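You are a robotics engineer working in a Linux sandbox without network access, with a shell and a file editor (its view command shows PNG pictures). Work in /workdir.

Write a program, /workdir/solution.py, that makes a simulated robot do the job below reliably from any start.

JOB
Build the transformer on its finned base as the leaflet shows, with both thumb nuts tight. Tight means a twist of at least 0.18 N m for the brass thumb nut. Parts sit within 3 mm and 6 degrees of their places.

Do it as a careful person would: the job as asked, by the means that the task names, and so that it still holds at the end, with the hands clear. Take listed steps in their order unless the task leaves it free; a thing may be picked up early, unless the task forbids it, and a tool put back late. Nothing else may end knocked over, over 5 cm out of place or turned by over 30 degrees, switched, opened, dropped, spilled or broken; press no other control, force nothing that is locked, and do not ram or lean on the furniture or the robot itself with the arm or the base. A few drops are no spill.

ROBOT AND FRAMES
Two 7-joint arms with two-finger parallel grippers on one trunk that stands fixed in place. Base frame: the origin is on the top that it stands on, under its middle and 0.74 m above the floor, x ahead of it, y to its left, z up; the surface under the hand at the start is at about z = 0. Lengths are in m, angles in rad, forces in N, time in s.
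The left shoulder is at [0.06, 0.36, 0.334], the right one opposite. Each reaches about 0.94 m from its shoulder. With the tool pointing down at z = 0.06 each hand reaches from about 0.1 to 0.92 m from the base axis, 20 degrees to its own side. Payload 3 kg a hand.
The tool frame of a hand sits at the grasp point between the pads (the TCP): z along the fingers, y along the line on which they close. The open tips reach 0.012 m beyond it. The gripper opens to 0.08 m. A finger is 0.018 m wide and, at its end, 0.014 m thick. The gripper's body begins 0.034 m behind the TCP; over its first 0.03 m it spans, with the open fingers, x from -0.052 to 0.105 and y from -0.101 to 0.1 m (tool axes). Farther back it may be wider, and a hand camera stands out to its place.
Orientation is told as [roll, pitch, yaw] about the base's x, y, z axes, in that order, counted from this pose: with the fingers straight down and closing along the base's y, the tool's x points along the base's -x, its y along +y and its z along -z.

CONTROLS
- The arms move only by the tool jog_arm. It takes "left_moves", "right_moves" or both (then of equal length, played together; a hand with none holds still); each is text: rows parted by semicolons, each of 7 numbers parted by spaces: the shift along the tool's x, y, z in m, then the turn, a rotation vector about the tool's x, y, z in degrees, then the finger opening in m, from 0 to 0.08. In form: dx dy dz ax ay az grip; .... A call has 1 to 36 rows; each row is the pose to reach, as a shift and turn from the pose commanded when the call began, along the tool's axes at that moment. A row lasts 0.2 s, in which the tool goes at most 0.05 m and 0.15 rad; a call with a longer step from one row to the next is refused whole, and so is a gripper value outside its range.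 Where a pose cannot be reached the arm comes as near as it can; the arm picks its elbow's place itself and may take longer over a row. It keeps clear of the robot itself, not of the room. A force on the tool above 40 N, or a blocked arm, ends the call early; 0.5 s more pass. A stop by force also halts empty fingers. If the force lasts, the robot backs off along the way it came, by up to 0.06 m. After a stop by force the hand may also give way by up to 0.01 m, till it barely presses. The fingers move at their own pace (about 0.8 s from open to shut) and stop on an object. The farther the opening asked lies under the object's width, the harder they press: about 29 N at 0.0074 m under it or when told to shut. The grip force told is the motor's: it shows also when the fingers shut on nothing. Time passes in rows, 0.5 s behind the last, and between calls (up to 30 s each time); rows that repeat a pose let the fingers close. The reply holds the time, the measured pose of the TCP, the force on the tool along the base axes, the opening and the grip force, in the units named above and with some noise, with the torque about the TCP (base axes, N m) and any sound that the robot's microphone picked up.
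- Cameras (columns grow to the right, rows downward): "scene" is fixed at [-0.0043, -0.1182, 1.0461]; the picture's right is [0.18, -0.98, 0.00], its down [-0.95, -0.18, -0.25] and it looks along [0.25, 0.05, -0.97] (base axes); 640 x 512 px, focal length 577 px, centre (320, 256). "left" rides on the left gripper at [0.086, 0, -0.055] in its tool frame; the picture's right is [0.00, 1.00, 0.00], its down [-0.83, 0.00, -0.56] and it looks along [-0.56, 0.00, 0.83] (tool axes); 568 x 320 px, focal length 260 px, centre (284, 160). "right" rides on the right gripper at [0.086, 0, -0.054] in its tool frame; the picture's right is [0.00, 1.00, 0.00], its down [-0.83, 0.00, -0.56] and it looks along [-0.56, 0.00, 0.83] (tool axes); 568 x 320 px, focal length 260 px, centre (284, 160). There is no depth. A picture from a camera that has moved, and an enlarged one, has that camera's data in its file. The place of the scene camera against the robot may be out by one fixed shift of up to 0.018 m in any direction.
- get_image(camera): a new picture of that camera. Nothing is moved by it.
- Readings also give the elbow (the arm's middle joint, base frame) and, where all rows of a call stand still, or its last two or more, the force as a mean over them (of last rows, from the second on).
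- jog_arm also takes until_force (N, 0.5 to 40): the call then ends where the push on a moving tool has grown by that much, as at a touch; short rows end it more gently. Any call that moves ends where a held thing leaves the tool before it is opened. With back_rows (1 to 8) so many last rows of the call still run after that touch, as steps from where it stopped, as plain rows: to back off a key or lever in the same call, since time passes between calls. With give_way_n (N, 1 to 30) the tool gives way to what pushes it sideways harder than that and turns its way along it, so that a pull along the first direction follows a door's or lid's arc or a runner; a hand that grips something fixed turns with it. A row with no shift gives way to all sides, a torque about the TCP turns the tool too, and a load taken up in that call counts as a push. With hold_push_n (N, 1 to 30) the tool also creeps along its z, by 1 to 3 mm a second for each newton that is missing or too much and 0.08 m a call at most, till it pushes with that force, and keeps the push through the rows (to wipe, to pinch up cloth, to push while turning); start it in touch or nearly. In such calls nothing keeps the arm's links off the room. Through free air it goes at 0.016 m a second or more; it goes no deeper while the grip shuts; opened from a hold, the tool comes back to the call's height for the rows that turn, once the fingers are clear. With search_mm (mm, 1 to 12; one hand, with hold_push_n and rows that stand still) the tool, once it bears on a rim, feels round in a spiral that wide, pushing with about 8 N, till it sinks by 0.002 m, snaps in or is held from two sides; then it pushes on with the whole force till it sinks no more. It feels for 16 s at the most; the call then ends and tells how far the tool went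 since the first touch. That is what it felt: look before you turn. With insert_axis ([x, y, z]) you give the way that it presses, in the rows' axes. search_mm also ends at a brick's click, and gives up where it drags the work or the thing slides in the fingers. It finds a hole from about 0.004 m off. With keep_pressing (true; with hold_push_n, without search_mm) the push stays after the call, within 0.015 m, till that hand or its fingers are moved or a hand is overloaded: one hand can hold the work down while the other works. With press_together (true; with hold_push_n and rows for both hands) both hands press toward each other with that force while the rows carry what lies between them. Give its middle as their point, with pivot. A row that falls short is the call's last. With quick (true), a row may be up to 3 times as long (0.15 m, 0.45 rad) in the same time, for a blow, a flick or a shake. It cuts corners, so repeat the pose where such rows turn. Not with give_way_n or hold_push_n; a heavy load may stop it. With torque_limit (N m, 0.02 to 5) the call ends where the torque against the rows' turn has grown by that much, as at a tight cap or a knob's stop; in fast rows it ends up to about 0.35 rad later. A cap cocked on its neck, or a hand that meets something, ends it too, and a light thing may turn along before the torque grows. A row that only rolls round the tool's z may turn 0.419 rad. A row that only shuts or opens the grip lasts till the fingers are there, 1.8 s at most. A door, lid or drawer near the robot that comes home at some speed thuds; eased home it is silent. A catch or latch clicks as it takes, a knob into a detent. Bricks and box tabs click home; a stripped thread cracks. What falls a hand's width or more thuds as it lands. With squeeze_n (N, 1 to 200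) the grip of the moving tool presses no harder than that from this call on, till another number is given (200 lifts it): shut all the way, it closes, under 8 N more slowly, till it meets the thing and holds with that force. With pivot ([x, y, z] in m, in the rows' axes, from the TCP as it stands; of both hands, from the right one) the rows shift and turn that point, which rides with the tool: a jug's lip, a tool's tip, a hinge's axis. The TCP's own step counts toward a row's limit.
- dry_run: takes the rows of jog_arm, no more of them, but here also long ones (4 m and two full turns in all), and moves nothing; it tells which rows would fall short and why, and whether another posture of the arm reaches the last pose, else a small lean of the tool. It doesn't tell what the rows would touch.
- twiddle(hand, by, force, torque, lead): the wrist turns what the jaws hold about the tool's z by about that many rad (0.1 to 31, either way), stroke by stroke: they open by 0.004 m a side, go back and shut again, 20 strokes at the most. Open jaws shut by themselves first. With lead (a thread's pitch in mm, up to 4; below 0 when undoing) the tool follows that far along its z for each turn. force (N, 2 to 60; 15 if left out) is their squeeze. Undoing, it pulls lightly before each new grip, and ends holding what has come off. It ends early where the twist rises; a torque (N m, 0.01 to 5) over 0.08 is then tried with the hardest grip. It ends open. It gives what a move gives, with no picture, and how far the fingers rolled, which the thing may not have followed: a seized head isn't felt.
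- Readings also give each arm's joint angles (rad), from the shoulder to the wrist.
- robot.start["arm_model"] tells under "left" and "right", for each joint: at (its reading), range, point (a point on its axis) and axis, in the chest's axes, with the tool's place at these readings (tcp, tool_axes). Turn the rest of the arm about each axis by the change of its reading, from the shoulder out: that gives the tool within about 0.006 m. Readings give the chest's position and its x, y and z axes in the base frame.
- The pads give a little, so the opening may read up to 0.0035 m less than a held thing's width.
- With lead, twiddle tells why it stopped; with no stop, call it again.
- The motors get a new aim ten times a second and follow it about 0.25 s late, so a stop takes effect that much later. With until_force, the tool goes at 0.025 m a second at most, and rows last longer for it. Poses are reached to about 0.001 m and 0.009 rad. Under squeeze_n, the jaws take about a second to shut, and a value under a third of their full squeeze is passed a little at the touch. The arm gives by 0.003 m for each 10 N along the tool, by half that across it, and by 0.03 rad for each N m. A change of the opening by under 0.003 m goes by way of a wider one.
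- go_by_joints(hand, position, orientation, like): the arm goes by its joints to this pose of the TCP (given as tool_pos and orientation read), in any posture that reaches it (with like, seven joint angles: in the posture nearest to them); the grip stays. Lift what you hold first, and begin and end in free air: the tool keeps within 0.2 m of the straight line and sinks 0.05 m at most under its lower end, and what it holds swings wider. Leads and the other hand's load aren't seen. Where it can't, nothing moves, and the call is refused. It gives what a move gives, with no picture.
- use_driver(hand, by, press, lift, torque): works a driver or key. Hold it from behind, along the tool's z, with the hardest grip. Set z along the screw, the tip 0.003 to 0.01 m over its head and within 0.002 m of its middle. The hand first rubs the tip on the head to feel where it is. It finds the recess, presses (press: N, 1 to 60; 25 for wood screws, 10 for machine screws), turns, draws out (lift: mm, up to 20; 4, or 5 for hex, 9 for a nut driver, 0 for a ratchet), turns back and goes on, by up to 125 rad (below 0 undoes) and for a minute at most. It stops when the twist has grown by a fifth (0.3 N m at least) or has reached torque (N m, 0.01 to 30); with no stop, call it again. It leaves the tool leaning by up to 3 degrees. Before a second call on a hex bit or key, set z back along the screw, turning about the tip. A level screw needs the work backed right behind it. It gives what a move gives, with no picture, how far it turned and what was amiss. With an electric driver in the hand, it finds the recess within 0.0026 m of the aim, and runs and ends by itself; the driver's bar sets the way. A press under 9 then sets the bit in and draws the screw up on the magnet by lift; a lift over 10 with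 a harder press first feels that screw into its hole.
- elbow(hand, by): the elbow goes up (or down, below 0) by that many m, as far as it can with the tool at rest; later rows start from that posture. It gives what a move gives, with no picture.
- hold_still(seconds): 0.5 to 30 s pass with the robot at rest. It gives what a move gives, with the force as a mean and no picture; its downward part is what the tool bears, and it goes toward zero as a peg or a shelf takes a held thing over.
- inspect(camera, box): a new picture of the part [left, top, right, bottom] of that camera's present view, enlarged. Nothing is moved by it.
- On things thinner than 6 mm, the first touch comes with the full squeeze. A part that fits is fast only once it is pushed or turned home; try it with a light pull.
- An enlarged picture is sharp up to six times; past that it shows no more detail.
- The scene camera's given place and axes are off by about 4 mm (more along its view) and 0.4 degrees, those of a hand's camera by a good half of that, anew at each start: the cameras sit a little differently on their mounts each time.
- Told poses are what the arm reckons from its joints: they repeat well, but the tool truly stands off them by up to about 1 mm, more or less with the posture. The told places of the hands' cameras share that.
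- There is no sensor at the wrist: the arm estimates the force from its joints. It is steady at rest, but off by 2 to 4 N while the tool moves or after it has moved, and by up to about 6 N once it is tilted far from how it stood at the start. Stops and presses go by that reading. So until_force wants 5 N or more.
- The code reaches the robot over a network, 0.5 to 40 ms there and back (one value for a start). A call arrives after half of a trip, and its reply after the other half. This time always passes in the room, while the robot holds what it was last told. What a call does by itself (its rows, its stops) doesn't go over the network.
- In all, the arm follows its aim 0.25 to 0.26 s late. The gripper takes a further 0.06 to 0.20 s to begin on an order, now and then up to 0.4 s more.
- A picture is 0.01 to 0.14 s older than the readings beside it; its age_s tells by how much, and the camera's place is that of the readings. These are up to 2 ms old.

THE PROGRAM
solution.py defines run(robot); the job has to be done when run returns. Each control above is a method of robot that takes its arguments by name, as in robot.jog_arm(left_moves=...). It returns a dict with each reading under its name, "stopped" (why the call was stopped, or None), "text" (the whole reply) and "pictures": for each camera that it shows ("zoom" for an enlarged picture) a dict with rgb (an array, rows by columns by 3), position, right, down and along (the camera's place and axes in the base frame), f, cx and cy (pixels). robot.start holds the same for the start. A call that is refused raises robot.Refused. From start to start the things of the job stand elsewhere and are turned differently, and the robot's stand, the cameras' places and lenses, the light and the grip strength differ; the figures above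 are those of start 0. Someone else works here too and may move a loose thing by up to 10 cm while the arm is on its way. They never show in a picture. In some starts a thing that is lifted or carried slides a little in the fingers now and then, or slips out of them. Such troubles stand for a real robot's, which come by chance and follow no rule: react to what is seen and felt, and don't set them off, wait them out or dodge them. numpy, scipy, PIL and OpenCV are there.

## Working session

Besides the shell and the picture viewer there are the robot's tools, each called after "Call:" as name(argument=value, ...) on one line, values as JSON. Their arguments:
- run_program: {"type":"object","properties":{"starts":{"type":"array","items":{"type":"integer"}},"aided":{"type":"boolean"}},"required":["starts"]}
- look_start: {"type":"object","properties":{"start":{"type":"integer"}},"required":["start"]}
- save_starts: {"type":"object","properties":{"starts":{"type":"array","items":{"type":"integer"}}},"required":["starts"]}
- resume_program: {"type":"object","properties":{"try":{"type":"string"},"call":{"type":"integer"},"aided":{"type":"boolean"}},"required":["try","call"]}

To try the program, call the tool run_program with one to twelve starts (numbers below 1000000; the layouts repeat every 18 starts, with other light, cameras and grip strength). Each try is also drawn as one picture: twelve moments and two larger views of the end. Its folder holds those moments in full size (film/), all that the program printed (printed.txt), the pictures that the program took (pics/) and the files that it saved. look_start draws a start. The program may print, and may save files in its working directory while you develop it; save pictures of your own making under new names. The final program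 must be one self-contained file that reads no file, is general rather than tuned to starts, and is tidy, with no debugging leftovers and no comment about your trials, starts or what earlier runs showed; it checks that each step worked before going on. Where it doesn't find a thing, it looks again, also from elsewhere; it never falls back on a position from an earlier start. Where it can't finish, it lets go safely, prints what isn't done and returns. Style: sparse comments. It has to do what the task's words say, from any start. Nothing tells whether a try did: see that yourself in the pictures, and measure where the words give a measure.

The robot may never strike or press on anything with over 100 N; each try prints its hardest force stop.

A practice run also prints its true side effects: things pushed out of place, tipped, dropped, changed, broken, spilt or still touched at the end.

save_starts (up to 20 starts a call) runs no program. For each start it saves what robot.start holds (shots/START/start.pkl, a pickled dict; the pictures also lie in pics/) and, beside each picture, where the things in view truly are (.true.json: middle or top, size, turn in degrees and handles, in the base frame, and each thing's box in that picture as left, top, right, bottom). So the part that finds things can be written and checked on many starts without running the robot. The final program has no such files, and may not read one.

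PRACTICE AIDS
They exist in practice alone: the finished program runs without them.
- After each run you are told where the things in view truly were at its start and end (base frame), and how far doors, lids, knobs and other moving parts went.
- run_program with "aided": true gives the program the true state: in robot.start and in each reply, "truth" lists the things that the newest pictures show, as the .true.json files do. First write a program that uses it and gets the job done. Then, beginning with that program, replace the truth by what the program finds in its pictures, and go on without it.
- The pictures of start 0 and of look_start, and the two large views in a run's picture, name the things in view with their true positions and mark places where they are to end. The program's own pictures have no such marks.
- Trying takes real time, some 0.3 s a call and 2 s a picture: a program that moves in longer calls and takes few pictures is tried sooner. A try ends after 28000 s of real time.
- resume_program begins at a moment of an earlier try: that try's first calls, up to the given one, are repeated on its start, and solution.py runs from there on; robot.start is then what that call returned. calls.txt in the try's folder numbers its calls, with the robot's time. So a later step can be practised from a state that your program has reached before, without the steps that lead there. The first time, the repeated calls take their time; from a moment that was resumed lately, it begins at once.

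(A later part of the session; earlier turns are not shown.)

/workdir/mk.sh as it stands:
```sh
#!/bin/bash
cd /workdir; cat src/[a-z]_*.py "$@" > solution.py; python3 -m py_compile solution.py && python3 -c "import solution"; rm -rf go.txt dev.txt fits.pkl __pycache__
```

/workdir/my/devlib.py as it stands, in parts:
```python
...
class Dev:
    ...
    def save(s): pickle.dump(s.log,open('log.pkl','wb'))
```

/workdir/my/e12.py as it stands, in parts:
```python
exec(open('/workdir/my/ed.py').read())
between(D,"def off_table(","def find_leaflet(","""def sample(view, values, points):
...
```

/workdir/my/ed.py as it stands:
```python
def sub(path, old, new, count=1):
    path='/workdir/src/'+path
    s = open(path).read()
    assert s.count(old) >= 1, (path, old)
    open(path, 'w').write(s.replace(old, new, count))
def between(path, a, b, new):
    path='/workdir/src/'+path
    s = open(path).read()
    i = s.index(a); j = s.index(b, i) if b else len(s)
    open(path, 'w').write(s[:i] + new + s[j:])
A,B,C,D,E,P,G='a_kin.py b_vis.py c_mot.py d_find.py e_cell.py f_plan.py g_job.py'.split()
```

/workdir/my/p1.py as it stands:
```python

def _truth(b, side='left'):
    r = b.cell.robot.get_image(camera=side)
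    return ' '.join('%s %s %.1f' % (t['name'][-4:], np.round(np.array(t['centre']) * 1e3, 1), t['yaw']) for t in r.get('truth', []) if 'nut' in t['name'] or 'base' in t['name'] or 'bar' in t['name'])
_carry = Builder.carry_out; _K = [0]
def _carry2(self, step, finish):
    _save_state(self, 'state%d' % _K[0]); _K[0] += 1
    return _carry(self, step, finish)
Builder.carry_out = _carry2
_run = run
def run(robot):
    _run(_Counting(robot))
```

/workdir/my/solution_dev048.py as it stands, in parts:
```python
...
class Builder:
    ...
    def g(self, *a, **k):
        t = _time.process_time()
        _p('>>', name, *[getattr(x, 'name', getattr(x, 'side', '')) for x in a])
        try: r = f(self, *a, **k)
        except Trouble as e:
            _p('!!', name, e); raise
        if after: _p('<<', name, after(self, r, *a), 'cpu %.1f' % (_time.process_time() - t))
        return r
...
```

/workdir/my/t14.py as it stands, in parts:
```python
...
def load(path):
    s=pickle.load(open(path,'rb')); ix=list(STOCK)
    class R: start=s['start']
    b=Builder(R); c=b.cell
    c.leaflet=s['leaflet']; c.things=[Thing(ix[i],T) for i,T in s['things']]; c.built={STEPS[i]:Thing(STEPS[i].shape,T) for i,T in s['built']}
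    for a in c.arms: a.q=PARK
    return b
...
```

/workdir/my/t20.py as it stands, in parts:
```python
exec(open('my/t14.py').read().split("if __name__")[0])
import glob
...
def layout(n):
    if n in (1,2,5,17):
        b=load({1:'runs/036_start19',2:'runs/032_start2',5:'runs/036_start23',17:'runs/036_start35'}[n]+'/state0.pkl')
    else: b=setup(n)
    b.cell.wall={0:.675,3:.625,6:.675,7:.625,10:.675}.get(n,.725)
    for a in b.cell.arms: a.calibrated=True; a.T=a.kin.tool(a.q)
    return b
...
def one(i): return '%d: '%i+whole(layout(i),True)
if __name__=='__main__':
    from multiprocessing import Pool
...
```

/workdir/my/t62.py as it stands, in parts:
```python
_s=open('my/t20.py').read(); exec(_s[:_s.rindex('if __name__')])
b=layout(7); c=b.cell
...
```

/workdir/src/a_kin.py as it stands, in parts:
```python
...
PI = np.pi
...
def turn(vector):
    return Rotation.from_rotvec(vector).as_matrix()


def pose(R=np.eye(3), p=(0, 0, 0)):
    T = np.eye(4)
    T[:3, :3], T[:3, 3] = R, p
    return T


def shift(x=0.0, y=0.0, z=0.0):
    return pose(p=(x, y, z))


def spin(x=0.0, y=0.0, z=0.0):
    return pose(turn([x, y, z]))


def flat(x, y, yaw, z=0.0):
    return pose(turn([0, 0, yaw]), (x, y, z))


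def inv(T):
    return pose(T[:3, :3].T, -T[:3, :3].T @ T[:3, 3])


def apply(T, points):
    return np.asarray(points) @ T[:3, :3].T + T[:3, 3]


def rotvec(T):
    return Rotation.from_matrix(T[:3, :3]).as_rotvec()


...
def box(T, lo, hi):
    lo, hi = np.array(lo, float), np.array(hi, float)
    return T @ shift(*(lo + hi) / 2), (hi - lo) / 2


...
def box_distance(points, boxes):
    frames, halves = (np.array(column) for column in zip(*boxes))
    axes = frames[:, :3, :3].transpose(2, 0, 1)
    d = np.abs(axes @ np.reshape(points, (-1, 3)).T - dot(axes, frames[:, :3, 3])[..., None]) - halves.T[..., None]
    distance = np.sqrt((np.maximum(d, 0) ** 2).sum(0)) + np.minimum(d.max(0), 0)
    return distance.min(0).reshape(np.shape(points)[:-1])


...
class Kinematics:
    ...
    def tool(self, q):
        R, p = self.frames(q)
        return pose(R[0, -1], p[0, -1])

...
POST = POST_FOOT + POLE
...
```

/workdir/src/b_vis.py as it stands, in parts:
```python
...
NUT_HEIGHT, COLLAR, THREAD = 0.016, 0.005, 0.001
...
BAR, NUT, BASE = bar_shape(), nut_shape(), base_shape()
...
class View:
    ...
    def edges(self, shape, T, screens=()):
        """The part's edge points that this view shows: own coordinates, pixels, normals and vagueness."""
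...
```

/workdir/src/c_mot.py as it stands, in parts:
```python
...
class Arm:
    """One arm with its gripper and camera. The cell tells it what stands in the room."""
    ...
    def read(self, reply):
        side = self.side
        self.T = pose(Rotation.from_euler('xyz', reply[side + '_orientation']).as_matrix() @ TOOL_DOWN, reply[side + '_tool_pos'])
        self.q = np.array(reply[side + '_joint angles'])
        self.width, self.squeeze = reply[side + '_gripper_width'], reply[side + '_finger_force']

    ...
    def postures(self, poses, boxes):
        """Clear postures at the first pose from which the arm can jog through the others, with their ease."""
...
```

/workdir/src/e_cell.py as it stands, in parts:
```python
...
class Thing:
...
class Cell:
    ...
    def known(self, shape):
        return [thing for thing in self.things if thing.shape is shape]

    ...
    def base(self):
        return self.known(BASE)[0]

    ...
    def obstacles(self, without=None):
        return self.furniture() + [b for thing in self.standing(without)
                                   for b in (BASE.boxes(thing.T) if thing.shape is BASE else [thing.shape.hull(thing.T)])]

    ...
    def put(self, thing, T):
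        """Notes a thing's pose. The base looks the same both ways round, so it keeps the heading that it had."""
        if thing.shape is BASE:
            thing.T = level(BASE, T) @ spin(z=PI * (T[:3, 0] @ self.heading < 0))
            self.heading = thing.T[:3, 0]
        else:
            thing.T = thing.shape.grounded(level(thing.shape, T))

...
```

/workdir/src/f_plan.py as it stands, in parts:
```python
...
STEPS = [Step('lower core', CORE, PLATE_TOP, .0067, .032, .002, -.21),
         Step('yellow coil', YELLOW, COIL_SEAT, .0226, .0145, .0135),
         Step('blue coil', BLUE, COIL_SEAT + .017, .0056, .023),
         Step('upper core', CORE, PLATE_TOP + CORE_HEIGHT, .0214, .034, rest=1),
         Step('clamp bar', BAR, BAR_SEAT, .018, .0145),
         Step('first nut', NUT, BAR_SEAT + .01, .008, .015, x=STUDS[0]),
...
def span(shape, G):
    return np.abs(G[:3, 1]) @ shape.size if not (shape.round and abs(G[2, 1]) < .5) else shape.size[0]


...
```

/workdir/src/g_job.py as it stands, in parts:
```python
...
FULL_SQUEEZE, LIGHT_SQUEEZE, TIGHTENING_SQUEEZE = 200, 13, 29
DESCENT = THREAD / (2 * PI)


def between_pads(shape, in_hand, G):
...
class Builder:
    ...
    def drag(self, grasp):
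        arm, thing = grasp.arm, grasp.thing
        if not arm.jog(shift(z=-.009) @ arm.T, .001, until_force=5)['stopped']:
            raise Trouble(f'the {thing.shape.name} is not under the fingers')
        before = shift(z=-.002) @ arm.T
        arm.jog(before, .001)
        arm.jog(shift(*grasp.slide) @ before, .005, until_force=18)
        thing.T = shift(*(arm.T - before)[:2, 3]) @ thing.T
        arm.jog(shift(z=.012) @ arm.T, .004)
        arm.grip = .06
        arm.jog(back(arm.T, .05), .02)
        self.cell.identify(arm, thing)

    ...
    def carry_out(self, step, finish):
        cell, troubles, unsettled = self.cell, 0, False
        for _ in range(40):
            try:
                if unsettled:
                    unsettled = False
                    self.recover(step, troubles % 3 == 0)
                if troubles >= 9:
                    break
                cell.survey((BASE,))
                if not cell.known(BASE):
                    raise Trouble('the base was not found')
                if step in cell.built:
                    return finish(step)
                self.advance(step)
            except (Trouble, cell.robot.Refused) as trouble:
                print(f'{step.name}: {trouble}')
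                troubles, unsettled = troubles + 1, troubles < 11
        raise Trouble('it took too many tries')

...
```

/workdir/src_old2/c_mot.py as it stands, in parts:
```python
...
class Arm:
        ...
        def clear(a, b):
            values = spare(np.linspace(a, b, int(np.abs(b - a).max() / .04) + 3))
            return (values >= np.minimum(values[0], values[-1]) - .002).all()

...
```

```bash
cd /workdir && python3 - <<'EOF'
exec(open('/workdir/my/ed.py').read())
sub(G,"for _ in range(40):\n            try:","for _ in range(4 * PATIENCE):\n            try:")
sub(G,"if troubles >= 9:","if troubles >= PATIENCE:")
sub(G,"troubles + 1, troubles < 11","troubles + 1, troubles < PATIENCE + 2")
sub(G,"DESCENT = THREAD / (2 * PI)\n","DESCENT = THREAD / (2 * PI)\nPATIENCE = 15\n")
EOF
cat > my/t72.py <<'EOF'
_s=open('my/t20.py').read(); exec(_s[:_s.rindex('if __name__')])
import traceback
class Ref(Exception): pass
def jog(self,target,pace=.03,**o):
    T0=self.T
    for s in np.linspace(0,1,5)[1:]:
        ch=inv(T0)@target; T=T0@pose(turn(rotvec(ch)*s),ch[:3,3]*s)
        q=self.kin.postures(T,200)
        if not len(q) or np.abs(q-self.q).max(1).min()>1.0: break
        self.q=q[np.abs(q-self.q).max(1).argmin()]; self.T=T
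    self.width=self.grip if self.grip>0 or not getattr(self,'pend',0) else self.pend
    return dict(stopped='touch' if o.get('until_force')==5 else None)
def hop(self,q): self.q=q; self.T=self.kin.tool(q)
Arm.jog=jog; Arm.hop=hop; Arm.press=lambda *a,**k:None; Arm.squeeze=25
_grab=Builder.grab
def grab(self,arm,thing,G): arm.pend=span(thing.shape,G); _grab(self,arm,thing,G); LOG.append(arm.side[0]+'g')
Builder.grab=grab
_drag=Builder.drag
def drag(self,g): g.arm.pend=0; LOG.append('drag'); _drag(self,g)
Builder.drag=drag
Cell.observe=lambda *a,**k:None; Cell.refit=lambda *a,**k:None; Cell.survey=lambda *a,**k:None
def ident(self,arm,thing): self.put(thing,thing.T); return True
Cell.identify=ident
def cl(self,arm,view=None):
    if not hasattr(arm.load,'n'): arm.load.n=1; arm.in_hand=shift(z=RNG.normal(0,.001))@spin(y=RNG.normal(0,.02))@arm.in_hand
Builder.check_load=cl
def sight(self,arm,seat):
    c=arm.load.shape.corners; d=apply(arm.T@arm.in_hand,c)-apply(self.cell.base.T@seat,c); d[:,2]=.005 if arm.load.shape is NUT else 0; return d
Builder.sight=sight
Builder.stroke=lambda self,arm,nut,a:None
LOG=[]
def case(seed):
    global RNG
    RNG=r=np.random.default_rng(seed); n=int(r.choice([0,1,2,3,4,5,6,7,8,9,10,11,12,13,14,15,16,17])); k=int(r.integers(7))
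    b=layout(n); c=b.cell; LOG.clear()
    class R: Refused=Ref
    c.robot=R
    for st in STEPS[:k]:
        c.built[st]=Thing(st.shape,st.seat)
        if c.known(st.shape): c.things.remove(c.known(st.shape)[0])
    step=STEPS[k]; sh=step.shape
    olds=c.known(sh); c.things=[t for t in c.things if t.shape is not sh]
    p0=olds[0].middle if olds else np.array([.3,0,0])
    ri=int(r.integers(len(sh.rests)))
    for _ in range(200):
        p=(p0 if r.random()<.6 else c.base.middle)[:2]+r.normal(0,.06,2)
        th=Thing(sh,flat(*p,r.uniform(0,2*PI))@sh.rests[ri])
        feet=[box(shift(*a.kin.shoulder[:2]),(-.15,-.098,0),(.06,.098,.3)) for a in c.arms]
        if box_distance(apply(th.T,sh.edges[:,:3]),c.obstacles()+POST+feet).min()>.004: break
    c.things.append(th); t=time.time(); res='ok'
    import builtins
    globals()['print']=lambda s:LOG.append('<'+s.split(': ')[1][:28]+'>')
    try: b.carry_out(step,lambda s:None)
    except Trouble as e: res='FAIL'
    except Exception: res='CRASH '+traceback.format_exc()[-400:]
    globals()['print']=builtins.print
    L=[x for i,x in enumerate(LOG) if i==0 or x!=LOG[i-1] or x[0]!='<']
    return '%s seed%d L%d %s rest%d at %s %s %.0fs'%(res,seed,n,step.name,ri,(p*1e3).round(),' '.join(L)[:200],time.time()-t)
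if __name__=='__main__':
    from multiprocessing import Pool
    with Pool(int(sys.argv[3])) as p:
        for o in p.imap_unordered(case,range(int(sys.argv[1]),int(sys.argv[2]))): print(o,flush=True)
EOF
OMP_NUM_THREADS=1 timeout 100 python3 my/t72.py 0 24 2 | cut -c1-260
```

```text
CRASH Traceback (most recent call last):
  File "/workdir/my/t72.py", line 53, in case
    try: b.carry_out(step,lambda s:None)
         ~~~~~~~~~~~^^^^^^^^^^^^^^^^^^^^
  File "<string>", line 1885, in carry_out
  File "<string>", line 1838, in advance
  File "<string>", line 1651, in set_in
  File "<string>", line 1642, in insert
NameError: name '_p' is not defined. Did you mean: '_s'?
 seed0 L15 clamp bar rest1 at [ 298. -209.] lg lg 2s
CRASH Traceback (most recent call last):
  File "/workdir/my/t72.py", line 53, in case
    try: b.carry_out(step,lambda s:None)
         ~~~~~~~~~~~^^^^^^^^^^^^^^^^^^^^
  File "<string>", line 1885, in carry_out
  File "<string>", line 1838, in advance
  File "<string>", line 1651, in set_in
  File "<string>", line 1642, in insert
NameError: name '_p' is not defined. Did you mean: '_s'?
 seed2 L15 yellow coil rest0 at [94. 95.] rg 1s
CRASH Traceback (most recent call last):
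  File "/workdir/my/t72.py", line 53, in case
    try: b.carry_out(step,lambda s:None)
         ~~~~~~~~~~~^^^^^^^^^^^^^^^^^^^^
  File "<string>", line 1885, in carry_out
  File "<string>", line 1838, in advance
  File "<string>", line 1651, in set_in
  File "<string>", line 1642, in insert
NameError: name '_p' is not defined. Did you mean: '_s'?
 seed1 L8 upper core rest3 at [330. -21.] lg rg 3s
CRASH Traceback (most recent call last):
  File "/workdir/my/t72.py", line 53, in case
    try: b.carry_out(step,lambda s:None)
         ~~~~~~~~~~~^^^^^^^^^^^^^^^^^^^^
  File "<string>", line 1885, in carry_out
  File "<string>", line 1838, in advance
  File "<string>", line 1651, in set_in
  File "<string>", line 1642, in insert
NameError: name '_p' is not defined. Did you mean: '_s'?
 seed3 L14 lower core rest0 at [388. 282.] lg 1s
CRASH Traceback (most recent call last):
  File "/workdir/my/t72.py", line 53, in case
    try: b.carry_out(step,lambda s:None)
         ~~~~~~~~~~~^^^^^^^^^^^^^^^^^^^^
  File "<string>", line 1885, in carry_out
  File "<string>", line 1838, in advance
  File "<string>", line 1651, in set_in
  File "<string>", line 1642, in insert
NameError: name '_p' is not defined. Did you mean: '_s'?
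 seed5 L12 first nut rest0 at [ 462. -150.] lg 1s
CRASH Traceback (most recent call last):
  File "/workdir/my/t72.py", line 53, in case
    try: b.carry_out(step,lambda s:None)
         ~~~~~~~~~~~^^^^^^^^^^^^^^^^^^^^
  File "<string>", line 1885, in carry_out
  File "<string>", line 1838, in advance
  File "<string>", line 1651, in set_in
  File "<string>", line 1642, in insert
NameError: name '_p' is not defined. Did you mean: '_s'?
 seed6 L8 upper core rest2 at [286.  38.] rg rg 2s
CRASH Traceback (most recent call last):
  File "/workdir/my/t72.py", line 53, in case
    try: b.carry_out(step,lambda s:None)
         ~~~~~~~~~~~^^^^^^^^^^^^^^^^^^^^
  File "<string>", line 1885, in carry_out
  File "<string>", line 1838, in advance
  File "<string>", line 1651, in set_in
  File "<string>", line 1642, in insert
NameError: name '_p' is not defined. Did you mean: '_s'?
 seed4 L13 second nut rest3 at [309. -63.] lg lg 5s
CRASH Traceback (most recent call last):
  File "/workdir/my/t72.py", line 53, in case
    try: b.carry_out(step,lambda s:None)
         ~~~~~~~~~~~^^^^^^^^^^^^^^^^^^^^
  File "<string>", line 1885, in carry_out
  File "<string>", line 1838, in advance
  File "<string>", line 1651, in set_in
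  File "<string>", line 1642, in insert
NameError: name '_p' is not defined. Did you mean: '_s'?
 seed8 L12 blue coil rest0 at [223. 176.] rg 0s
CRASH Traceback (most recent call last):
  File "/workdir/my/t72.py", line 53, in case
    try: b.carry_out(step,lambda s:None)
         ~~~~~~~~~~~^^^^^^^^^^^^^^^^^^^^
  File "<string>", line 1885, in carry_out
  File "<string>", line 1838, in advance
  File "<string>", line 1651, in set_in
  File "<string>", line 1642, in insert
NameError: name '_p' is not defined. Did you mean: '_s'?
 seed7 L17 clamp bar rest1 at [ 194. -279.] lg lg 3s
CRASH Traceback (most recent call last):
  File "/workdir/my/t72.py", line 53, in case
    try: b.carry_out(step,lambda s:None)
         ~~~~~~~~~~~^^^^^^^^^^^^^^^^^^^^
  File "<string>", line 1885, in carry_out
  File "<string>", line 1838, in advance
  File "<string>", line 1651, in set_in
  File "<string>", line 1642, in insert
NameError: name '_p' is not defined. Did you mean: '_s'?
 seed9 L7 second nut rest3 at [ 382. -458.] rg rg 5s
CRASH Traceback (most recent call last):
  File "/workdir/my/t72.py", line 53, in case
    try: b.carry_out(step,lambda s:None)
         ~~~~~~~~~~~^^^^^^^^^^^^^^^^^^^^
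  File "<string>", line 1885, in carry_out
  File "<string>", line 1838, in advance
  File "<string>", line 1651, in set_in
  File "<string>", line 1642, in insert
NameError: name '_p' is not defined. Did you mean: '_s'?
 seed11 L2 lower core rest3 at [396. 344.] rg rg 3s
CRASH Traceback (most recent call last):
  File "/workdir/my/t72.py", line 53, in case
    try: b.carry_out(step,lambda s:None)
         ~~~~~~~~~~~^^^^^^^^^^^^^^^^^^^^
  File "<string>", line 1885, in carry_out
  File "<string>", line 1838, in advance
  File "<string>", line 1651, in set_in
  File "<string>", line 1642, in insert
NameError: name '_p' is not defined. Did you mean: '_s'?
 seed12 L11 yellow coil rest2 at [326. 300.] rg rg 5s
CRASH Traceback (most recent call last):
  File "/workdir/my/t72.py", line 53, in case
    try: b.carry_out(step,lambda s:None)
         ~~~~~~~~~~~^^^^^^^^^^^^^^^^^^^^
  File "<string>", line 1885, in carry_out
  File "<string>", line 1838, in advance
  File "<string>", line 1651, in set_in
  File "<string>", line 1642, in insert
NameError: name '_p' is not defined. Did you mean: '_s'?
 seed10 L13 second nut rest1 at [201.  53.] rg lg lg 13s
CRASH Traceback (most recent call last):
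  File "/workdir/my/t72.py", line 53, in case
    try: b.carry_out(step,lambda s:None)
         ~~~~~~~~~~~^^^^^^^^^^^^^^^^^^^^
  File "<string>", line 1885, in carry_out
  File "<string>", line 1838, in advance
  File "<string>", line 1651, in set_in
  File "<string>", line 1642, in insert
NameError: name '_p' is not defined. Did you mean: '_s'?
 seed13 L16 second nut rest3 at [197. -93.] lg rg 4s
CRASH Traceback (most recent call last):
  File "/workdir/my/t72.py", line 53, in case
    try: b.carry_out(step,lambda s:None)
         ~~~~~~~~~~~^^^^^^^^^^^^^^^^^^^^
  File "<string>", line 1885, in carry_out
  File "<string>", line 1838, in advance
  File "<string>", line 1651, in set_in
  File "<string>", line 1642, in insert
NameError: name '_p' is not defined. Did you mean: '_s'?
 seed15 L16 clamp bar rest1 at [ 150. -192.] lg lg 4s
CRASH Traceback (most recent call last):
  File "/workdir/my/t72.py", line 53, in case
    try: b.carry_out(step,lambda s:None)
         ~~~~~~~~~~~^^^^^^^^^^^^^^^^^^^^
  File "<string>", line 1885, in carry_out
  File "<string>", line 1838, in advance
  File "<string>", line 1651, in set_in
  File "<string>", line 1642, in insert
NameError: name '_p' is not defined. Did you mean: '_s'?
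 seed14 L2 first nut rest2 at [192. 154.] rg rg 7s
CRASH Traceback (most recent call last):
  File "/workdir/my/t72.py", line 53, in case
    try: b.carry_out(step,lambda s:None)
         ~~~~~~~~~~~^^^^^^^^^^^^^^^^^^^^
  File "<string>", line 1885, in carry_out
  File "<string>", line 1838, in advance
  File "<string>", line 1651, in set_in
  File "<string>", line 1642, in insert
NameError: name '_p' is not defined. Did you mean: '_s'?
 seed16 L9 upper core rest3 at [ 278. -172.] lg lg 1s
CRASH Traceback (most recent call last):
  File "/workdir/my/t72.py", line 53, in case
    try: b.carry_out(step,lambda s:None)
         ~~~~~~~~~~~^^^^^^^^^^^^^^^^^^^^
  File "<string>", line 1885, in carry_out
  File "<string>", line 1838, in advance
  File "<string>", line 1651, in set_in
  File "<string>", line 1642, in insert
NameError: name '_p' is not defined. Did you mean: '_s'?
 seed18 L16 blue coil rest0 at [282. 504.] lg lg 5s
CRASH Traceback (most recent call last):
  File "/workdir/my/t72.py", line 53, in case
    try: b.carry_out(step,lambda s:None)
         ~~~~~~~~~~~^^^^^^^^^^^^^^^^^^^^
  File "<string>", line 1885, in carry_out
  File "<string>", line 1838, in advance
  File "<string>", line 1651, in set_in
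  File "<string>", line 1642, in insert
NameError: name '_p' is not defined. Did you mean: '_s'?
 seed19 L10 blue coil rest1 at [203. 362.] rg rg 3s
CRASH Traceback (most recent call last):
  File "/workdir/my/t72.py", line 53, in case
    try: b.carry_out(step,lambda s:None)
         ~~~~~~~~~~~^^^^^^^^^^^^^^^^^^^^
  File "<string>", line 1885, in carry_out
  File "<string>", line 1838, in advance
  File "<string>", line 1651, in set_in
  File "<string>", line 1642, in insert
NameError: name '_p' is not defined. Did you mean: '_s'?
 seed20 L16 yellow coil rest0 at [172. 173.] rg 0s
CRASH Traceback (most recent call last):
  File "/workdir/my/t72.py", line 53, in case
    try: b.carry_out(step,lambda s:None)
         ~~~~~~~~~~~^^^^^^^^^^^^^^^^^^^^
  File "<string>", line 1885, in carry_out
  File "<string>", line 1838, in advance
  File "<string>", line 1651, in set_in
  File "<string>", line 1642, in insert
NameError: name '_p' is not defined. Did you mean: '_s'?
 seed17 L13 first nut rest0 at [ 102. -216.] lg lg 12s
CRASH Traceback (most recent call last):
  File "/workdir/my/t72.py", line 53, in case
    try: b.carry_out(step,lambda s:None)
         ~~~~~~~~~~~^^^^^^^^^^^^^^^^^^^^
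  File "<string>", line 1885, in carry_out
  File "<string>", line 1838, in advance
  File "<string>", line 1651, in set_in
  File "<string>", line 1642, in insert
NameError: name '_p' is not defined. Did you mean: '_s'?
 seed22 L13 blue coil rest1 at [272. 475.] lg lg 6s
CRASH Traceback (most recent call last):
  File "/workdir/my/t72.py", line 53, in case
    try: b.carry_out(step,lambda s:None)
         ~~~~~~~~~~~^^^^^^^^^^^^^^^^^^^^
  File "<string>", line 1885, in carry_out
  File "<string>", line 1838, in advance
  File "<string>", line 1651, in set_in
  File "<string>", line 1642, in insert
NameError: name '_p' is not defined. Did you mean: '_s'?
 seed21 L5 first nut rest1 at [345. 231.] lg lg rg 10s
CRASH Traceback (most recent call last):
  File "/workdir/my/t72.py", line 53, in case
    try: b.carry_out(step,lambda s:None)
         ~~~~~~~~~~~^^^^^^^^^^^^^^^^^^^^
  File "<string>", line 1885, in carry_out
  File "<string>", line 1838, in advance
  File "<string>", line 1651, in set_in
  File "<string>", line 1642, in insert
NameError: name '_p' is not defined. Did you mean: '_s'?
 seed23 L0 clamp bar rest0 at [ 253. -466.] rg lg 5s
```

```bash
cd /workdir && sed -i 's/^LOG=\[\]/LOG=[]; _p=lambda *a:None/' my/t72.py && sed -i "s/traceback.format_exc()\[-400:\]/traceback.format_exc()[-200:].replace(chr(10),' ')/" my/t72.py && OMP_NUM_THREADS=1 timeout 40 python3 my/t72.py 0 6 2 | cut -c1-200; (OMP_NUM_THREADS=1 nohup nice -n 10 timeout 1400 python3 my/t72.py 6 500 1 > my/t72.txt 2>&1 &) ; ./mk.sh my/dev.py my/p1.py
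```

```text
ok seed0 L15 clamp bar rest1 at [ 298. -209.] lg lg 1s
ok seed1 L8 upper core rest3 at [330. -21.] lg rg 2s
ok seed2 L15 yellow coil rest0 at [94. 95.] rg 1s
ok seed3 L14 lower core rest0 at [388. 282.] lg 1s
ok seed5 L12 first nut rest0 at [ 462. -150.] lg 1s
ok seed4 L13 second nut rest3 at [309. -63.] lg lg 4s
```

Call:
run_program(starts=[240,250,252,253,254,255,256,257,258,260,261,262])

```text
start 240: the program ran to its end; ended at 761 s after 587 calls; force stops 0; side effects: none; picture: runs/058_start240/film.png
truly, at the start (base frame, m): transformer base middle [0.259, 0.139, 0.055], turned -84.0 degrees; ferrite core middle [0.349, -0.004, 0.016], turned 116.0 degrees; wound coil middle [0.148, 0.137, 0.009], turned 117.0 degrees; wound coil middle [0.126, 0.231, 0.014], turned -68.0 degrees; ferrite core middle [0.307, -0.179, 0.016], turned -90.0 degrees; clamp bar middle [0.137, -0.158, 0.005], turned 87.0 degrees; brass thumb nut middle [0.262, -0.013, 0.008], turned 81.0 degrees; brass thumb nut middle [0.379, -0.263, 0.008], turned 130.0 degrees; leaflet middle [0.508, 0.027, 0.133], turned -89.0 degrees
truly, at the end (base frame, m): transformer base middle [0.257, 0.138, 0.055], turned -86.0 degrees; ferrite core middle [0.257, 0.138, 0.042], turned 94.0 degrees; wound coil middle [0.257, 0.138, 0.044], turned 93.0 degrees; wound coil middle [0.257, 0.139, 0.066], turned 94.0 degrees; ferrite core middle [0.257, 0.139, 0.075], turned 93.0 degrees; clamp bar middle [0.257, 0.139, 0.096], turned -86.0 degrees; brass thumb nut middle [0.26, 0.092, 0.109], turned -60.0 degrees; brass thumb nut middle [0.254, 0.185, 0.109], turned 179.0 degrees
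The transformer is built and both nuts are tight.

start 250: the program ran to its end; ended at 820 s after 740 calls; force stops 0; side effects: none; picture: runs/058_start250/film.png
truly, at the start (base frame, m): transformer base middle [0.283, 0.102, 0.055], turned -123.0 degrees; ferrite core middle [0.342, 0.244, 0.016], turned -111.0 degrees; wound coil middle [0.153, 0.148, 0.009], turned -56.0 degrees; wound coil middle [0.348, 0.383, 0.014], turned 44.0 degrees; ferrite core middle [0.332, -0.138, 0.016], turned -68.0 degrees; clamp bar middle [0.206, -0.216, 0.005], turned 115.0 degrees; brass thumb nut middle [0.473, -0.197, 0.008], turned -16.0 degrees; brass thumb nut middle [0.218, -0.078, 0.008], turned -49.0 degrees; leaflet middle [0.595, 0.081, 0.133], turned -95.0 degrees
truly, at the end (base frame, m): transformer base middle [0.282, 0.105, 0.055], turned -127.0 degrees; ferrite core middle [0.283, 0.105, 0.042], turned -127.0 degrees; wound coil middle [0.283, 0.105, 0.044], turned -126.0 degrees; wound coil middle [0.283, 0.105, 0.066], turned 53.0 degrees; ferrite core middle [0.283, 0.105, 0.075], turned -127.0 degrees; clamp bar middle [0.283, 0.104, 0.096], turned 53.0 degrees; brass thumb nut middle [0.31, 0.142, 0.109], turned 67.0 degrees; brass thumb nut middle [0.254, 0.067, 0.109], turned 159.0 degrees
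lower core: the core is not seen in the grip
clamp bar: the clamp bar is not where it was
clamp bar: the right arm was stopped: stopped in row 7 (right hand): the held thing left the tool; the commanded pose is now the measured one
The transformer is built and both nuts are tight.

start 252: the program ran to its end; ended at 863 s after 656 calls; force stops 0; side effects: none; picture: runs/058_start252/film.png
truly, at the start (base frame, m): transformer base middle [0.261, -0.126, 0.055], turned 179.0 degrees; ferrite core middle [0.247, 0.163, 0.016], turned 107.0 degrees; wound coil middle [0.262, 0.293, 0.009], turned -40.0 degrees; wound coil middle [0.245, -0.03, 0.014], turned -80.0 degrees; ferrite core middle [0.315, -0.271, 0.016], turned -103.0 degrees; clamp bar middle [0.217, -0.516, 0.005], turned 156.0 degrees; brass thumb nut middle [0.324, -0.415, 0.008], turned 144.0 degrees; leaflet middle [0.515, -0.03, 0.133], turned -86.0 degrees
truly, at the end (base frame, m): transformer base middle [0.244, -0.114, 0.055], turned 162.0 degrees; ferrite core middle [0.244, -0.114, 0.042], turned 162.0 degrees; wound coil middle [0.244, -0.114, 0.044], turned -18.0 degrees; wound coil middle [0.244, -0.114, 0.066], turned -18.0 degrees; ferrite core middle [0.244, -0.115, 0.075], turned 162.0 degrees; clamp bar middle [0.243, -0.114, 0.096], turned -18.0 degrees; brass thumb nut middle [0.199, -0.099, 0.109], turned -83.0 degrees; brass thumb nut middle [0.288, -0.128, 0.109], turned -82.0 degrees
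first nut: the left arm was stopped: stopped in row 10 (left hand): the held thing left the tool; the commanded pose is now the measured one
first nut: the base is not where it was
The transformer is built and both nuts are tight.

start 253: the program ran to its end; ended at 632 s after 576 calls; force stops 0; side effects: none; picture: runs/058_start253/film.png
truly, at the start (base frame, m): 
truly, at the end (base frame, m): transformer base middle [0.157, -0.106, 0.055], turned -76.0 degrees; ferrite core middle [0.156, -0.106, 0.042], turned 104.0 degrees; wound coil middle [0.156, -0.106, 0.044], turned 104.0 degrees; wound coil middle [0.156, -0.105, 0.066], turned -75.0 degrees; ferrite core middle [0.156, -0.105, 0.075], turned -76.0 degrees; clamp bar middle [0.156, -0.106, 0.096], turned -76.0 degrees; brass thumb nut middle [0.168, -0.151, 0.109], turned 177.0 degrees; brass thumb nut middle [0.145, -0.06, 0.109], turned 71.0 degrees
The transformer is built and both nuts are tight.

start 254: the program ran to its end; ended at 435 s after 400 calls; force stops 0; side effects: none; picture: runs/058_start254/film.png
truly, at the start (base frame, m): 
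truly, at the end (base frame, m): 
yellow coil: the right arm was stopped: stopped in row 8 (right hand): the held thing left the tool; the commanded pose is now the measured one
yellow coil: the yellow coil is not where it was
yellow coil: the yellow coil is not where it was
yellow coil: the yellow coil is not where it was
yellow coil: the yellow coil is not where it was
yellow coil: the yellow coil is not where it was
yellow coil: the yellow coil is not where it was
yellow coil: the yellow coil is not where it was
yellow coil: the yellow coil is not where it was
yellow coil: the yellow coil is not where it was
yellow coil: the yellow coil is not where it was
yellow coil: the yellow coil is not where it was
yellow coil: the yellow coil is not where it was
yellow coil: the yellow coil is not where it was
yellow coil: the yellow coil is not where it was
Stopped because it took too many tries. Not done: seat the yellow coil, seat the blue coil, seat the upper core, seat the clamp bar, put on the first nut, tighten the second nut, tighten the first nut, check the clamp.

start 255: the program ran to its end; ended at 1205 s after 827 calls; force stops 1, the hardest at 40 N; side effects: none; picture: runs/058_start255/film.png
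truly, at the start (base frame, m): transformer base middle [0.205, 0.1, 0.055], turned 104.0 degrees; ferrite core middle [0.2, 0.409, 0.016], turned -96.0 degrees; wound coil middle [0.131, 0.256, 0.009], turned 167.0 degrees; wound coil middle [0.278, 0.235, 0.014], turned 46.0 degrees; ferrite core middle [0.215, -0.165, 0.016], turned -88.0 degrees; clamp bar middle [0.336, 0.015, 0.005], turned -86.0 degrees; brass thumb nut middle [0.338, -0.203, 0.008], turned -174.0 degrees; brass thumb nut middle [0.003, -0.167, 0.008], turned 66.0 degrees; leaflet middle [0.487, 0.021, 0.133], turned -84.0 degrees
truly, at the end (base frame, m): transformer base middle [0.208, 0.101, 0.055], turned 97.0 degrees; ferrite core middle [0.207, 0.101, 0.075], turned -83.0 degrees; wound coil middle [0.208, 0.102, 0.044], turned -83.0 degrees; wound coil middle [0.208, 0.102, 0.066], turned 97.0 degrees; ferrite core middle [0.208, 0.101, 0.042], turned 97.0 degrees; clamp bar middle [0.208, 0.101, 0.096], turned 97.0 degrees; brass thumb nut middle [0.213, 0.055, 0.109], turned 11.0 degrees; brass thumb nut middle [0.202, 0.148, 0.109], turned 58.0 degrees
lower core: the left arm was stopped: stopped in row 8 (left hand): the held thing left the tool; the commanded pose is now the measured one
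yellow coil: the right hand did not get there
yellow coil: the right arm was stopped: stopped in row 6 (right hand): the held thing left the tool; the commanded pose is now the measured one
first nut: the nut is not where it was
second nut: the left arm was stopped: stopped (left hand): the held thing left the tool; the commanded pose is now the measured one
The transformer is built and both nuts are tight.

start 256: the program ran to its end; ended at 749 s after 579 calls; force stops 0; side effects: none; picture: runs/058_start256/film.png
truly, at the start (base frame, m): transformer base middle [0.254, -0.136, 0.055], turned 161.0 degrees; ferrite core middle [0.412, 0.022, 0.016], turned 9.0 degrees; wound coil middle [0.21, 0.054, 0.009], turned -94.0 degrees; wound coil middle [0.311, 0.28, 0.014], turned -123.0 degrees; ferrite core middle [0.408, -0.134, 0.016], turned -78.0 degrees; clamp bar middle [0.488, -0.27, 0.005], turned -31.0 degrees; brass thumb nut middle [0.318, -0.366, 0.008], turned -19.0 degrees; brass thumb nut middle [0.409, -0.034, 0.008], turned -120.0 degrees; leaflet middle [0.589, 0.024, 0.133], turned -85.0 degrees
truly, at the end (base frame, m): transformer base middle [0.247, -0.126, 0.055], turned 147.0 degrees; ferrite core middle [0.248, -0.126, 0.042], turned -33.0 degrees; wound coil middle [0.248, -0.127, 0.044], turned 147.0 degrees; wound coil middle [0.248, -0.127, 0.066], turned 147.0 degrees; ferrite core middle [0.248, -0.127, 0.075], turned 146.0 degrees; clamp bar middle [0.248, -0.127, 0.096], turned 147.0 degrees; brass thumb nut middle [0.208, -0.1, 0.109], turned 95.0 degrees; brass thumb nut middle [0.287, -0.152, 0.109], turned 175.0 degrees
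yellow coil: the yellow coil is not where it was
The transformer is built and both nuts are tight.

start 257: the program ran to its end; ended at 779 s after 596 calls; force stops 0; side effects: none; picture: runs/058_start257/film.png
truly, at the start (base frame, m): 
truly, at the end (base frame, m): transformer base middle [0.243, 0.236, 0.055], turned -109.0 degrees; ferrite core middle [0.243, 0.237, 0.042], turned -109.0 degrees; wound coil middle [0.242, 0.237, 0.044], turned -108.0 degrees; wound coil middle [0.243, 0.237, 0.066], turned 71.0 degrees; ferrite core middle [0.243, 0.237, 0.075], turned -109.0 degrees; clamp bar middle [0.243, 0.237, 0.096], turned 72.0 degrees; brass thumb nut middle [0.228, 0.192, 0.109], turned 133.0 degrees; brass thumb nut middle [0.258, 0.281, 0.109], turned -93.0 degrees
The transformer is built and both nuts are tight.

start 258: the program ran to its end; ended at 747 s after 581 calls; force stops 0; side effects: none; picture: runs/058_start258/film.png
truly, at the start (base frame, m): transformer base middle [0.259, 0.139, 0.055], turned -84.0 degrees; ferrite core middle [0.349, -0.004, 0.016], turned 116.0 degrees; wound coil middle [0.148, 0.137, 0.009], turned 117.0 degrees; wound coil middle [0.126, 0.231, 0.014], turned -68.0 degrees; ferrite core middle [0.307, -0.179, 0.016], turned -90.0 degrees; clamp bar middle [0.137, -0.158, 0.005], turned 87.0 degrees; brass thumb nut middle [0.262, -0.013, 0.008], turned 81.0 degrees; brass thumb nut middle [0.379, -0.263, 0.008], turned 130.0 degrees; leaflet middle [0.508, 0.027, 0.133], turned -89.0 degrees
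truly, at the end (base frame, m): transformer base middle [0.257, 0.139, 0.055], turned -89.0 degrees; ferrite core middle [0.257, 0.14, 0.042], turned -89.0 degrees; wound coil middle [0.257, 0.14, 0.044], turned 91.0 degrees; wound coil middle [0.257, 0.14, 0.066], turned 92.0 degrees; ferrite core middle [0.257, 0.139, 0.075], turned 91.0 degrees; clamp bar middle [0.257, 0.14, 0.096], turned -89.0 degrees; brass thumb nut middle [0.258, 0.092, 0.109], turned -70.0 degrees; brass thumb nut middle [0.256, 0.186, 0.109], turned -17.0 degrees
The transformer is built and both nuts are tight.

start 260: the program ran to its end; ended at 747 s after 682 calls; force stops 0; side effects: none; picture: runs/058_start260/film.png
truly, at the start (base frame, m): transformer base middle [0.336, 0.168, 0.055], turned 125.0 degrees; ferrite core middle [0.342, 0.478, 0.016], turned -122.0 degrees; wound coil middle [0.375, 0.326, 0.009], turned 18.0 degrees; wound coil middle [0.256, 0.353, 0.014], turned 36.0 degrees; ferrite core middle [0.294, -0.023, 0.016], turned -105.0 degrees; clamp bar middle [0.184, 0.017, 0.005], turned 84.0 degrees; brass thumb nut middle [0.358, -0.163, 0.008], turned 101.0 degrees; brass thumb nut middle [0.329, 0.046, 0.008], turned 159.0 degrees; leaflet middle [0.555, 0.213, 0.133], turned -87.0 degrees
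truly, at the end (base frame, m): transformer base middle [0.331, 0.16, 0.055], turned 116.0 degrees; ferrite core middle [0.331, 0.159, 0.042], turned 117.0 degrees; wound coil middle [0.331, 0.159, 0.044], turned 117.0 degrees; wound coil middle [0.331, 0.159, 0.066], turned -63.0 degrees; ferrite core middle [0.33, 0.158, 0.075], turned -63.0 degrees; clamp bar middle [0.331, 0.159, 0.096], turned -63.0 degrees; brass thumb nut middle [0.31, 0.202, 0.109], turned 5.0 degrees; brass thumb nut middle [0.351, 0.117, 0.109], turned 161.0 degrees
second nut: it does not go in
The transformer is built and both nuts are tight.

start 261: the program ran to its end; ended at 565 s after 462 calls; force stops 0; side effects: none; picture: runs/058_start261/film.png
truly, at the start (base frame, m): transformer base middle [0.192, -0.089, 0.055], turned 155.0 degrees; ferrite core middle [0.336, 0.029, 0.016], turned 64.0 degrees; wound coil middle [0.341, 0.125, 0.009], turned -38.0 degrees; wound coil middle [0.452, 0.344, 0.014], turned -73.0 degrees; ferrite core middle [0.32, -0.18, 0.016], turned -82.0 degrees; clamp bar middle [0.303, -0.266, 0.005], turned -159.0 degrees; brass thumb nut middle [0.423, -0.016, 0.008], turned -18.0 degrees; brass thumb nut middle [0.369, -0.055, 0.008], turned 134.0 degrees; leaflet middle [0.584, 0.025, 0.133], turned -98.0 degrees
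truly, at the end (base frame, m): transformer base middle [0.188, -0.082, 0.055], turned 147.0 degrees; ferrite core middle [0.188, -0.082, 0.042], turned -33.0 degrees; wound coil middle [0.188, -0.082, 0.044], turned -33.0 degrees; wound coil middle [0.188, -0.082, 0.066], turned -31.0 degrees; ferrite core middle [0.188, -0.082, 0.075], turned 148.0 degrees; clamp bar middle [0.188, -0.081, 0.096], turned 148.0 degrees; brass thumb nut middle [0.149, -0.056, 0.109], turned 91.0 degrees; brass thumb nut middle [0.228, -0.107, 0.109], turned 78.0 degrees
The transformer is built and both nuts are tight.

start 262: the program ran to its end; ended at 1018 s after 856 calls; force stops 0; side effects: none; picture: runs/058_start262/film.png
truly, at the start (base frame, m): transformer base middle [0.27, -0.027, 0.055], turned -43.0 degrees; ferrite core middle [0.081, 0.011, 0.016], turned -78.0 degrees; wound coil middle [0.315, 0.108, 0.009], turned 67.0 degrees; wound coil middle [0.24, 0.322, 0.014], turned -81.0 degrees; ferrite core middle [0.215, -0.171, 0.016], turned -83.0 degrees; clamp bar middle [0.328, -0.4, 0.005], turned 3.0 degrees; brass thumb nut middle [0.428, -0.38, 0.008], turned 173.0 degrees; leaflet middle [0.512, 0.077, 0.133], turned -98.0 degrees
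truly, at the end (base frame, m): transformer base middle [0.273, -0.032, 0.055], turned -49.0 degrees; ferrite core middle [0.274, -0.031, 0.075], turned -49.0 degrees; wound coil middle [0.274, -0.032, 0.044], turned 132.0 degrees; wound coil middle [0.273, -0.032, 0.066], turned -49.0 degrees; ferrite core middle [0.273, -0.032, 0.042], turned -48.0 degrees; clamp bar middle [0.273, -0.032, 0.096], turned 131.0 degrees; brass thumb nut middle [0.304, -0.067, 0.109], turned -146.0 degrees; brass thumb nut middle [0.242, 0.004, 0.109], turned -117.0 degrees
lower core: the left arm was stopped: stopped in row 8 (left hand): the held thing left the tool; the commanded pose is now the measured one
The transformer is built and both nuts are tight.
```

```bash
cd /workdir; awk '/held thing left/{f=1} f' runs/058_start254/dev.txt | grep -vE "jog_arm|go_by" | cut -c1-190 | head -42; wc -l < my/t72.txt; grep -v "^ok" my/t72.txt | cut -c1-170
```

```text
[91 114s] TEXT time: 114.1 | right joints allow a turn about the tool's z of: [2.793, -2.793] | stopped in row 8 (right hand): the held thing left the tool; the commanded pose is now the mea
[91 114s] !! pick the right arm was stopped: stopped in row 8 (right hand): the held thing left the tool; the commanded pose is now the measured one
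[91 114s] >> recover yellow coil 
[95 116s]   recognise#38 yellow coil [282.  15.  17.] None
[99 120s]   recognise#39 yellow coil [285.  21.  17.] None
[102 121s]   recognise#40 yellow coil [285.  22.  17.] None
[109 134s]   recognise#41 yellow coil [285.  16.  17.] None
[112 135s]   recognise#42 yellow coil [285.  17.  17.] [284.5 16.6 1.4|-0.0 0.1 176.7]
[112 135s] >> plan yellow coil
[112 135s] << plan ('right', '[284.5 16.6 0.0|-0.0 0.0 176.7]', 'tool', '[271.0 17.3 14.5|0.0 -0.0 -3.3]', 0.1, 3.14, 'least', 0.4, None, None) cpu 0.1
[112 135s] >> reach_for 
[119 145s]   recognise#43 yellow coil [284.  17.   9.] None
[119 145s]   fit#44 better yellow coil share 0.24 n 234 d [-4.8 -1.4 -0.6|0.1 0.1 -2.1] 
[119 145s]   fit#45 better yellow coil share 0.32 n 234 d [1.6 -0.1 2.2|-0.0 -0.0 -0.7] 
[119 145s]   fit#46 better yellow coil share 0.34 n 234 d [0.9 1.1 2.5|-0.0 -0.0 -0.7] 
[119 145s]   fit#47 better yellow coil share 0.34 n 234 d [-0.5 0.9 2.6|-0.0 -0.0 -0.7] 
[119 145s]   fit#48 better yellow coil share 0.33 n 234 d [-1.2 -0.5 2.5|-0.0 -0.0 -0.7] 
[119 145s]   fit#49 better yellow coil share 0.33 n 234 d [-0.4 -1.7 2.5|-0.0 -0.0 -0.8] 
[119 145s]   fit#50 better yellow coil share 0.34 n 234 d [1.1 -1.5 2.4|-0.0 -0.0 -0.8] 
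[121 145s]   recognise#51 yellow coil [281.  14.  17.] None
[121 145s] !! reach_for the yellow coil is not where it was
[121 145s] >> recover yellow coil 
[125 150s]   recognise#52 yellow coil [284.  14.  17.] None
[129 154s]   recognise#53 yellow coil [285.  20.  17.] None
[132 155s]   recognise#54 yellow coil [285.  22.  17.] None
[138 164s]   recognise#55 yellow coil [285.  17.  17.] None
[141 165s]   recognise#56 yellow coil [286.  17.  17.] [285.9 16.8 1.1|-0.0 0.2 176.8]
[141 165s] >> plan yellow coil
[141 165s] << plan ('left', '[285.8 16.8 0.0|-0.0 0.0 176.8]', 'tool', '[299.3 16.1 14.5|-0.0 0.0 176.8]', 0.14, 3.15, 'least', 0.4, None, None) cpu 0.1
[141 165s] >> calibrate left
[153 177s]   recognise#57 base [369. 177.  25.] [366.5 176.2 -2.2|-0.2 -0.1 80.2]
[153 177s]   fit#58 calibrate base share 0.77 n 575 d [1.4 -1.2 3.4|0.1 0.1 -0.4] mount [-1.1 3.1 -1.4|0.1 0.0 0.5]
[153 177s]   fit#59 calibrate base share 0.77 n 575 d [-0.0 -0.0 0.3|0.0 0.0 -0.0] mount [0.0 0.1 -0.3|0.0 -0.0 0.0]
[153 177s]   fit#60 calibrate base share 0.77 n 575 d [-0.0 0.0 0.0|0.0 0.0 0.0] mount [-0.0 0.0 -0.0|0.0 -0.0 0.0]
[153 177s] << calibrate [-1.1 3.3 -1.7|0.1 0.0 0.5] base [367.8 177.3 1.6|-0.0 -0.0 79.8] cpu 1.8
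[153 177s] >> plan yellow coil
[153 177s] << plan ('right', '[285.8 16.8 0.0|-0.0 0.0 176.8]', 'tool', '[299.3 16.1 14.5|-0.0 0.0 176.8]', 0.14, 2.98, 'least', 0.4, None, None) cpu 0.1
[153 177s] >> reach_for 
[159 188s]   recognise#61 yellow coil [286.  17.   9.] None
[159 188s]   fit#62 better yellow coil share 0.41 n 221 d [1.1 -2.0 -1.0|-0.0 0.1 4.1] 
[159 188s]   fit#63 better yellow coil share 0.42 n 221 d [1.5 -0.0 -1.1|-0.0 0.1 0.1] 
[159 188s]   fit#64 better yellow coil share 0.41 n 221 d [0.8 1.3 -1.1|-0.0 0.1 0.1] 
222
FAIL seed51 L6 second nut rest3 at [ 454. -282.] <no way to take hold of it> 30s
FAIL seed117 L2 second nut rest1 at [460. 161.] <no way to take hold of it> 80s
FAIL seed124 L15 first nut rest3 at [169.  36.] <no way to take hold of it> 14s
FAIL seed197 L16 second nut rest3 at [211. 143.] <no way to take hold of it> 12s
FAIL seed206 L9 second nut rest2 at [ 84. -92.] <no way to take hold of it> 23s
```

```bash
cd /workdir && python3 - <<'EOF'
from PIL import Image
W=Image.new('RGB',(1136,640))
for i,n in enumerate((38,42,43,61)):
    W.paste(Image.open('runs/058_start254/ov_%03d.jpg'%n).resize((568,320)),((i%2)*568,(i//2)*320))
W.save('pics/v254.png')
EOF
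```

```text
(no output)
```

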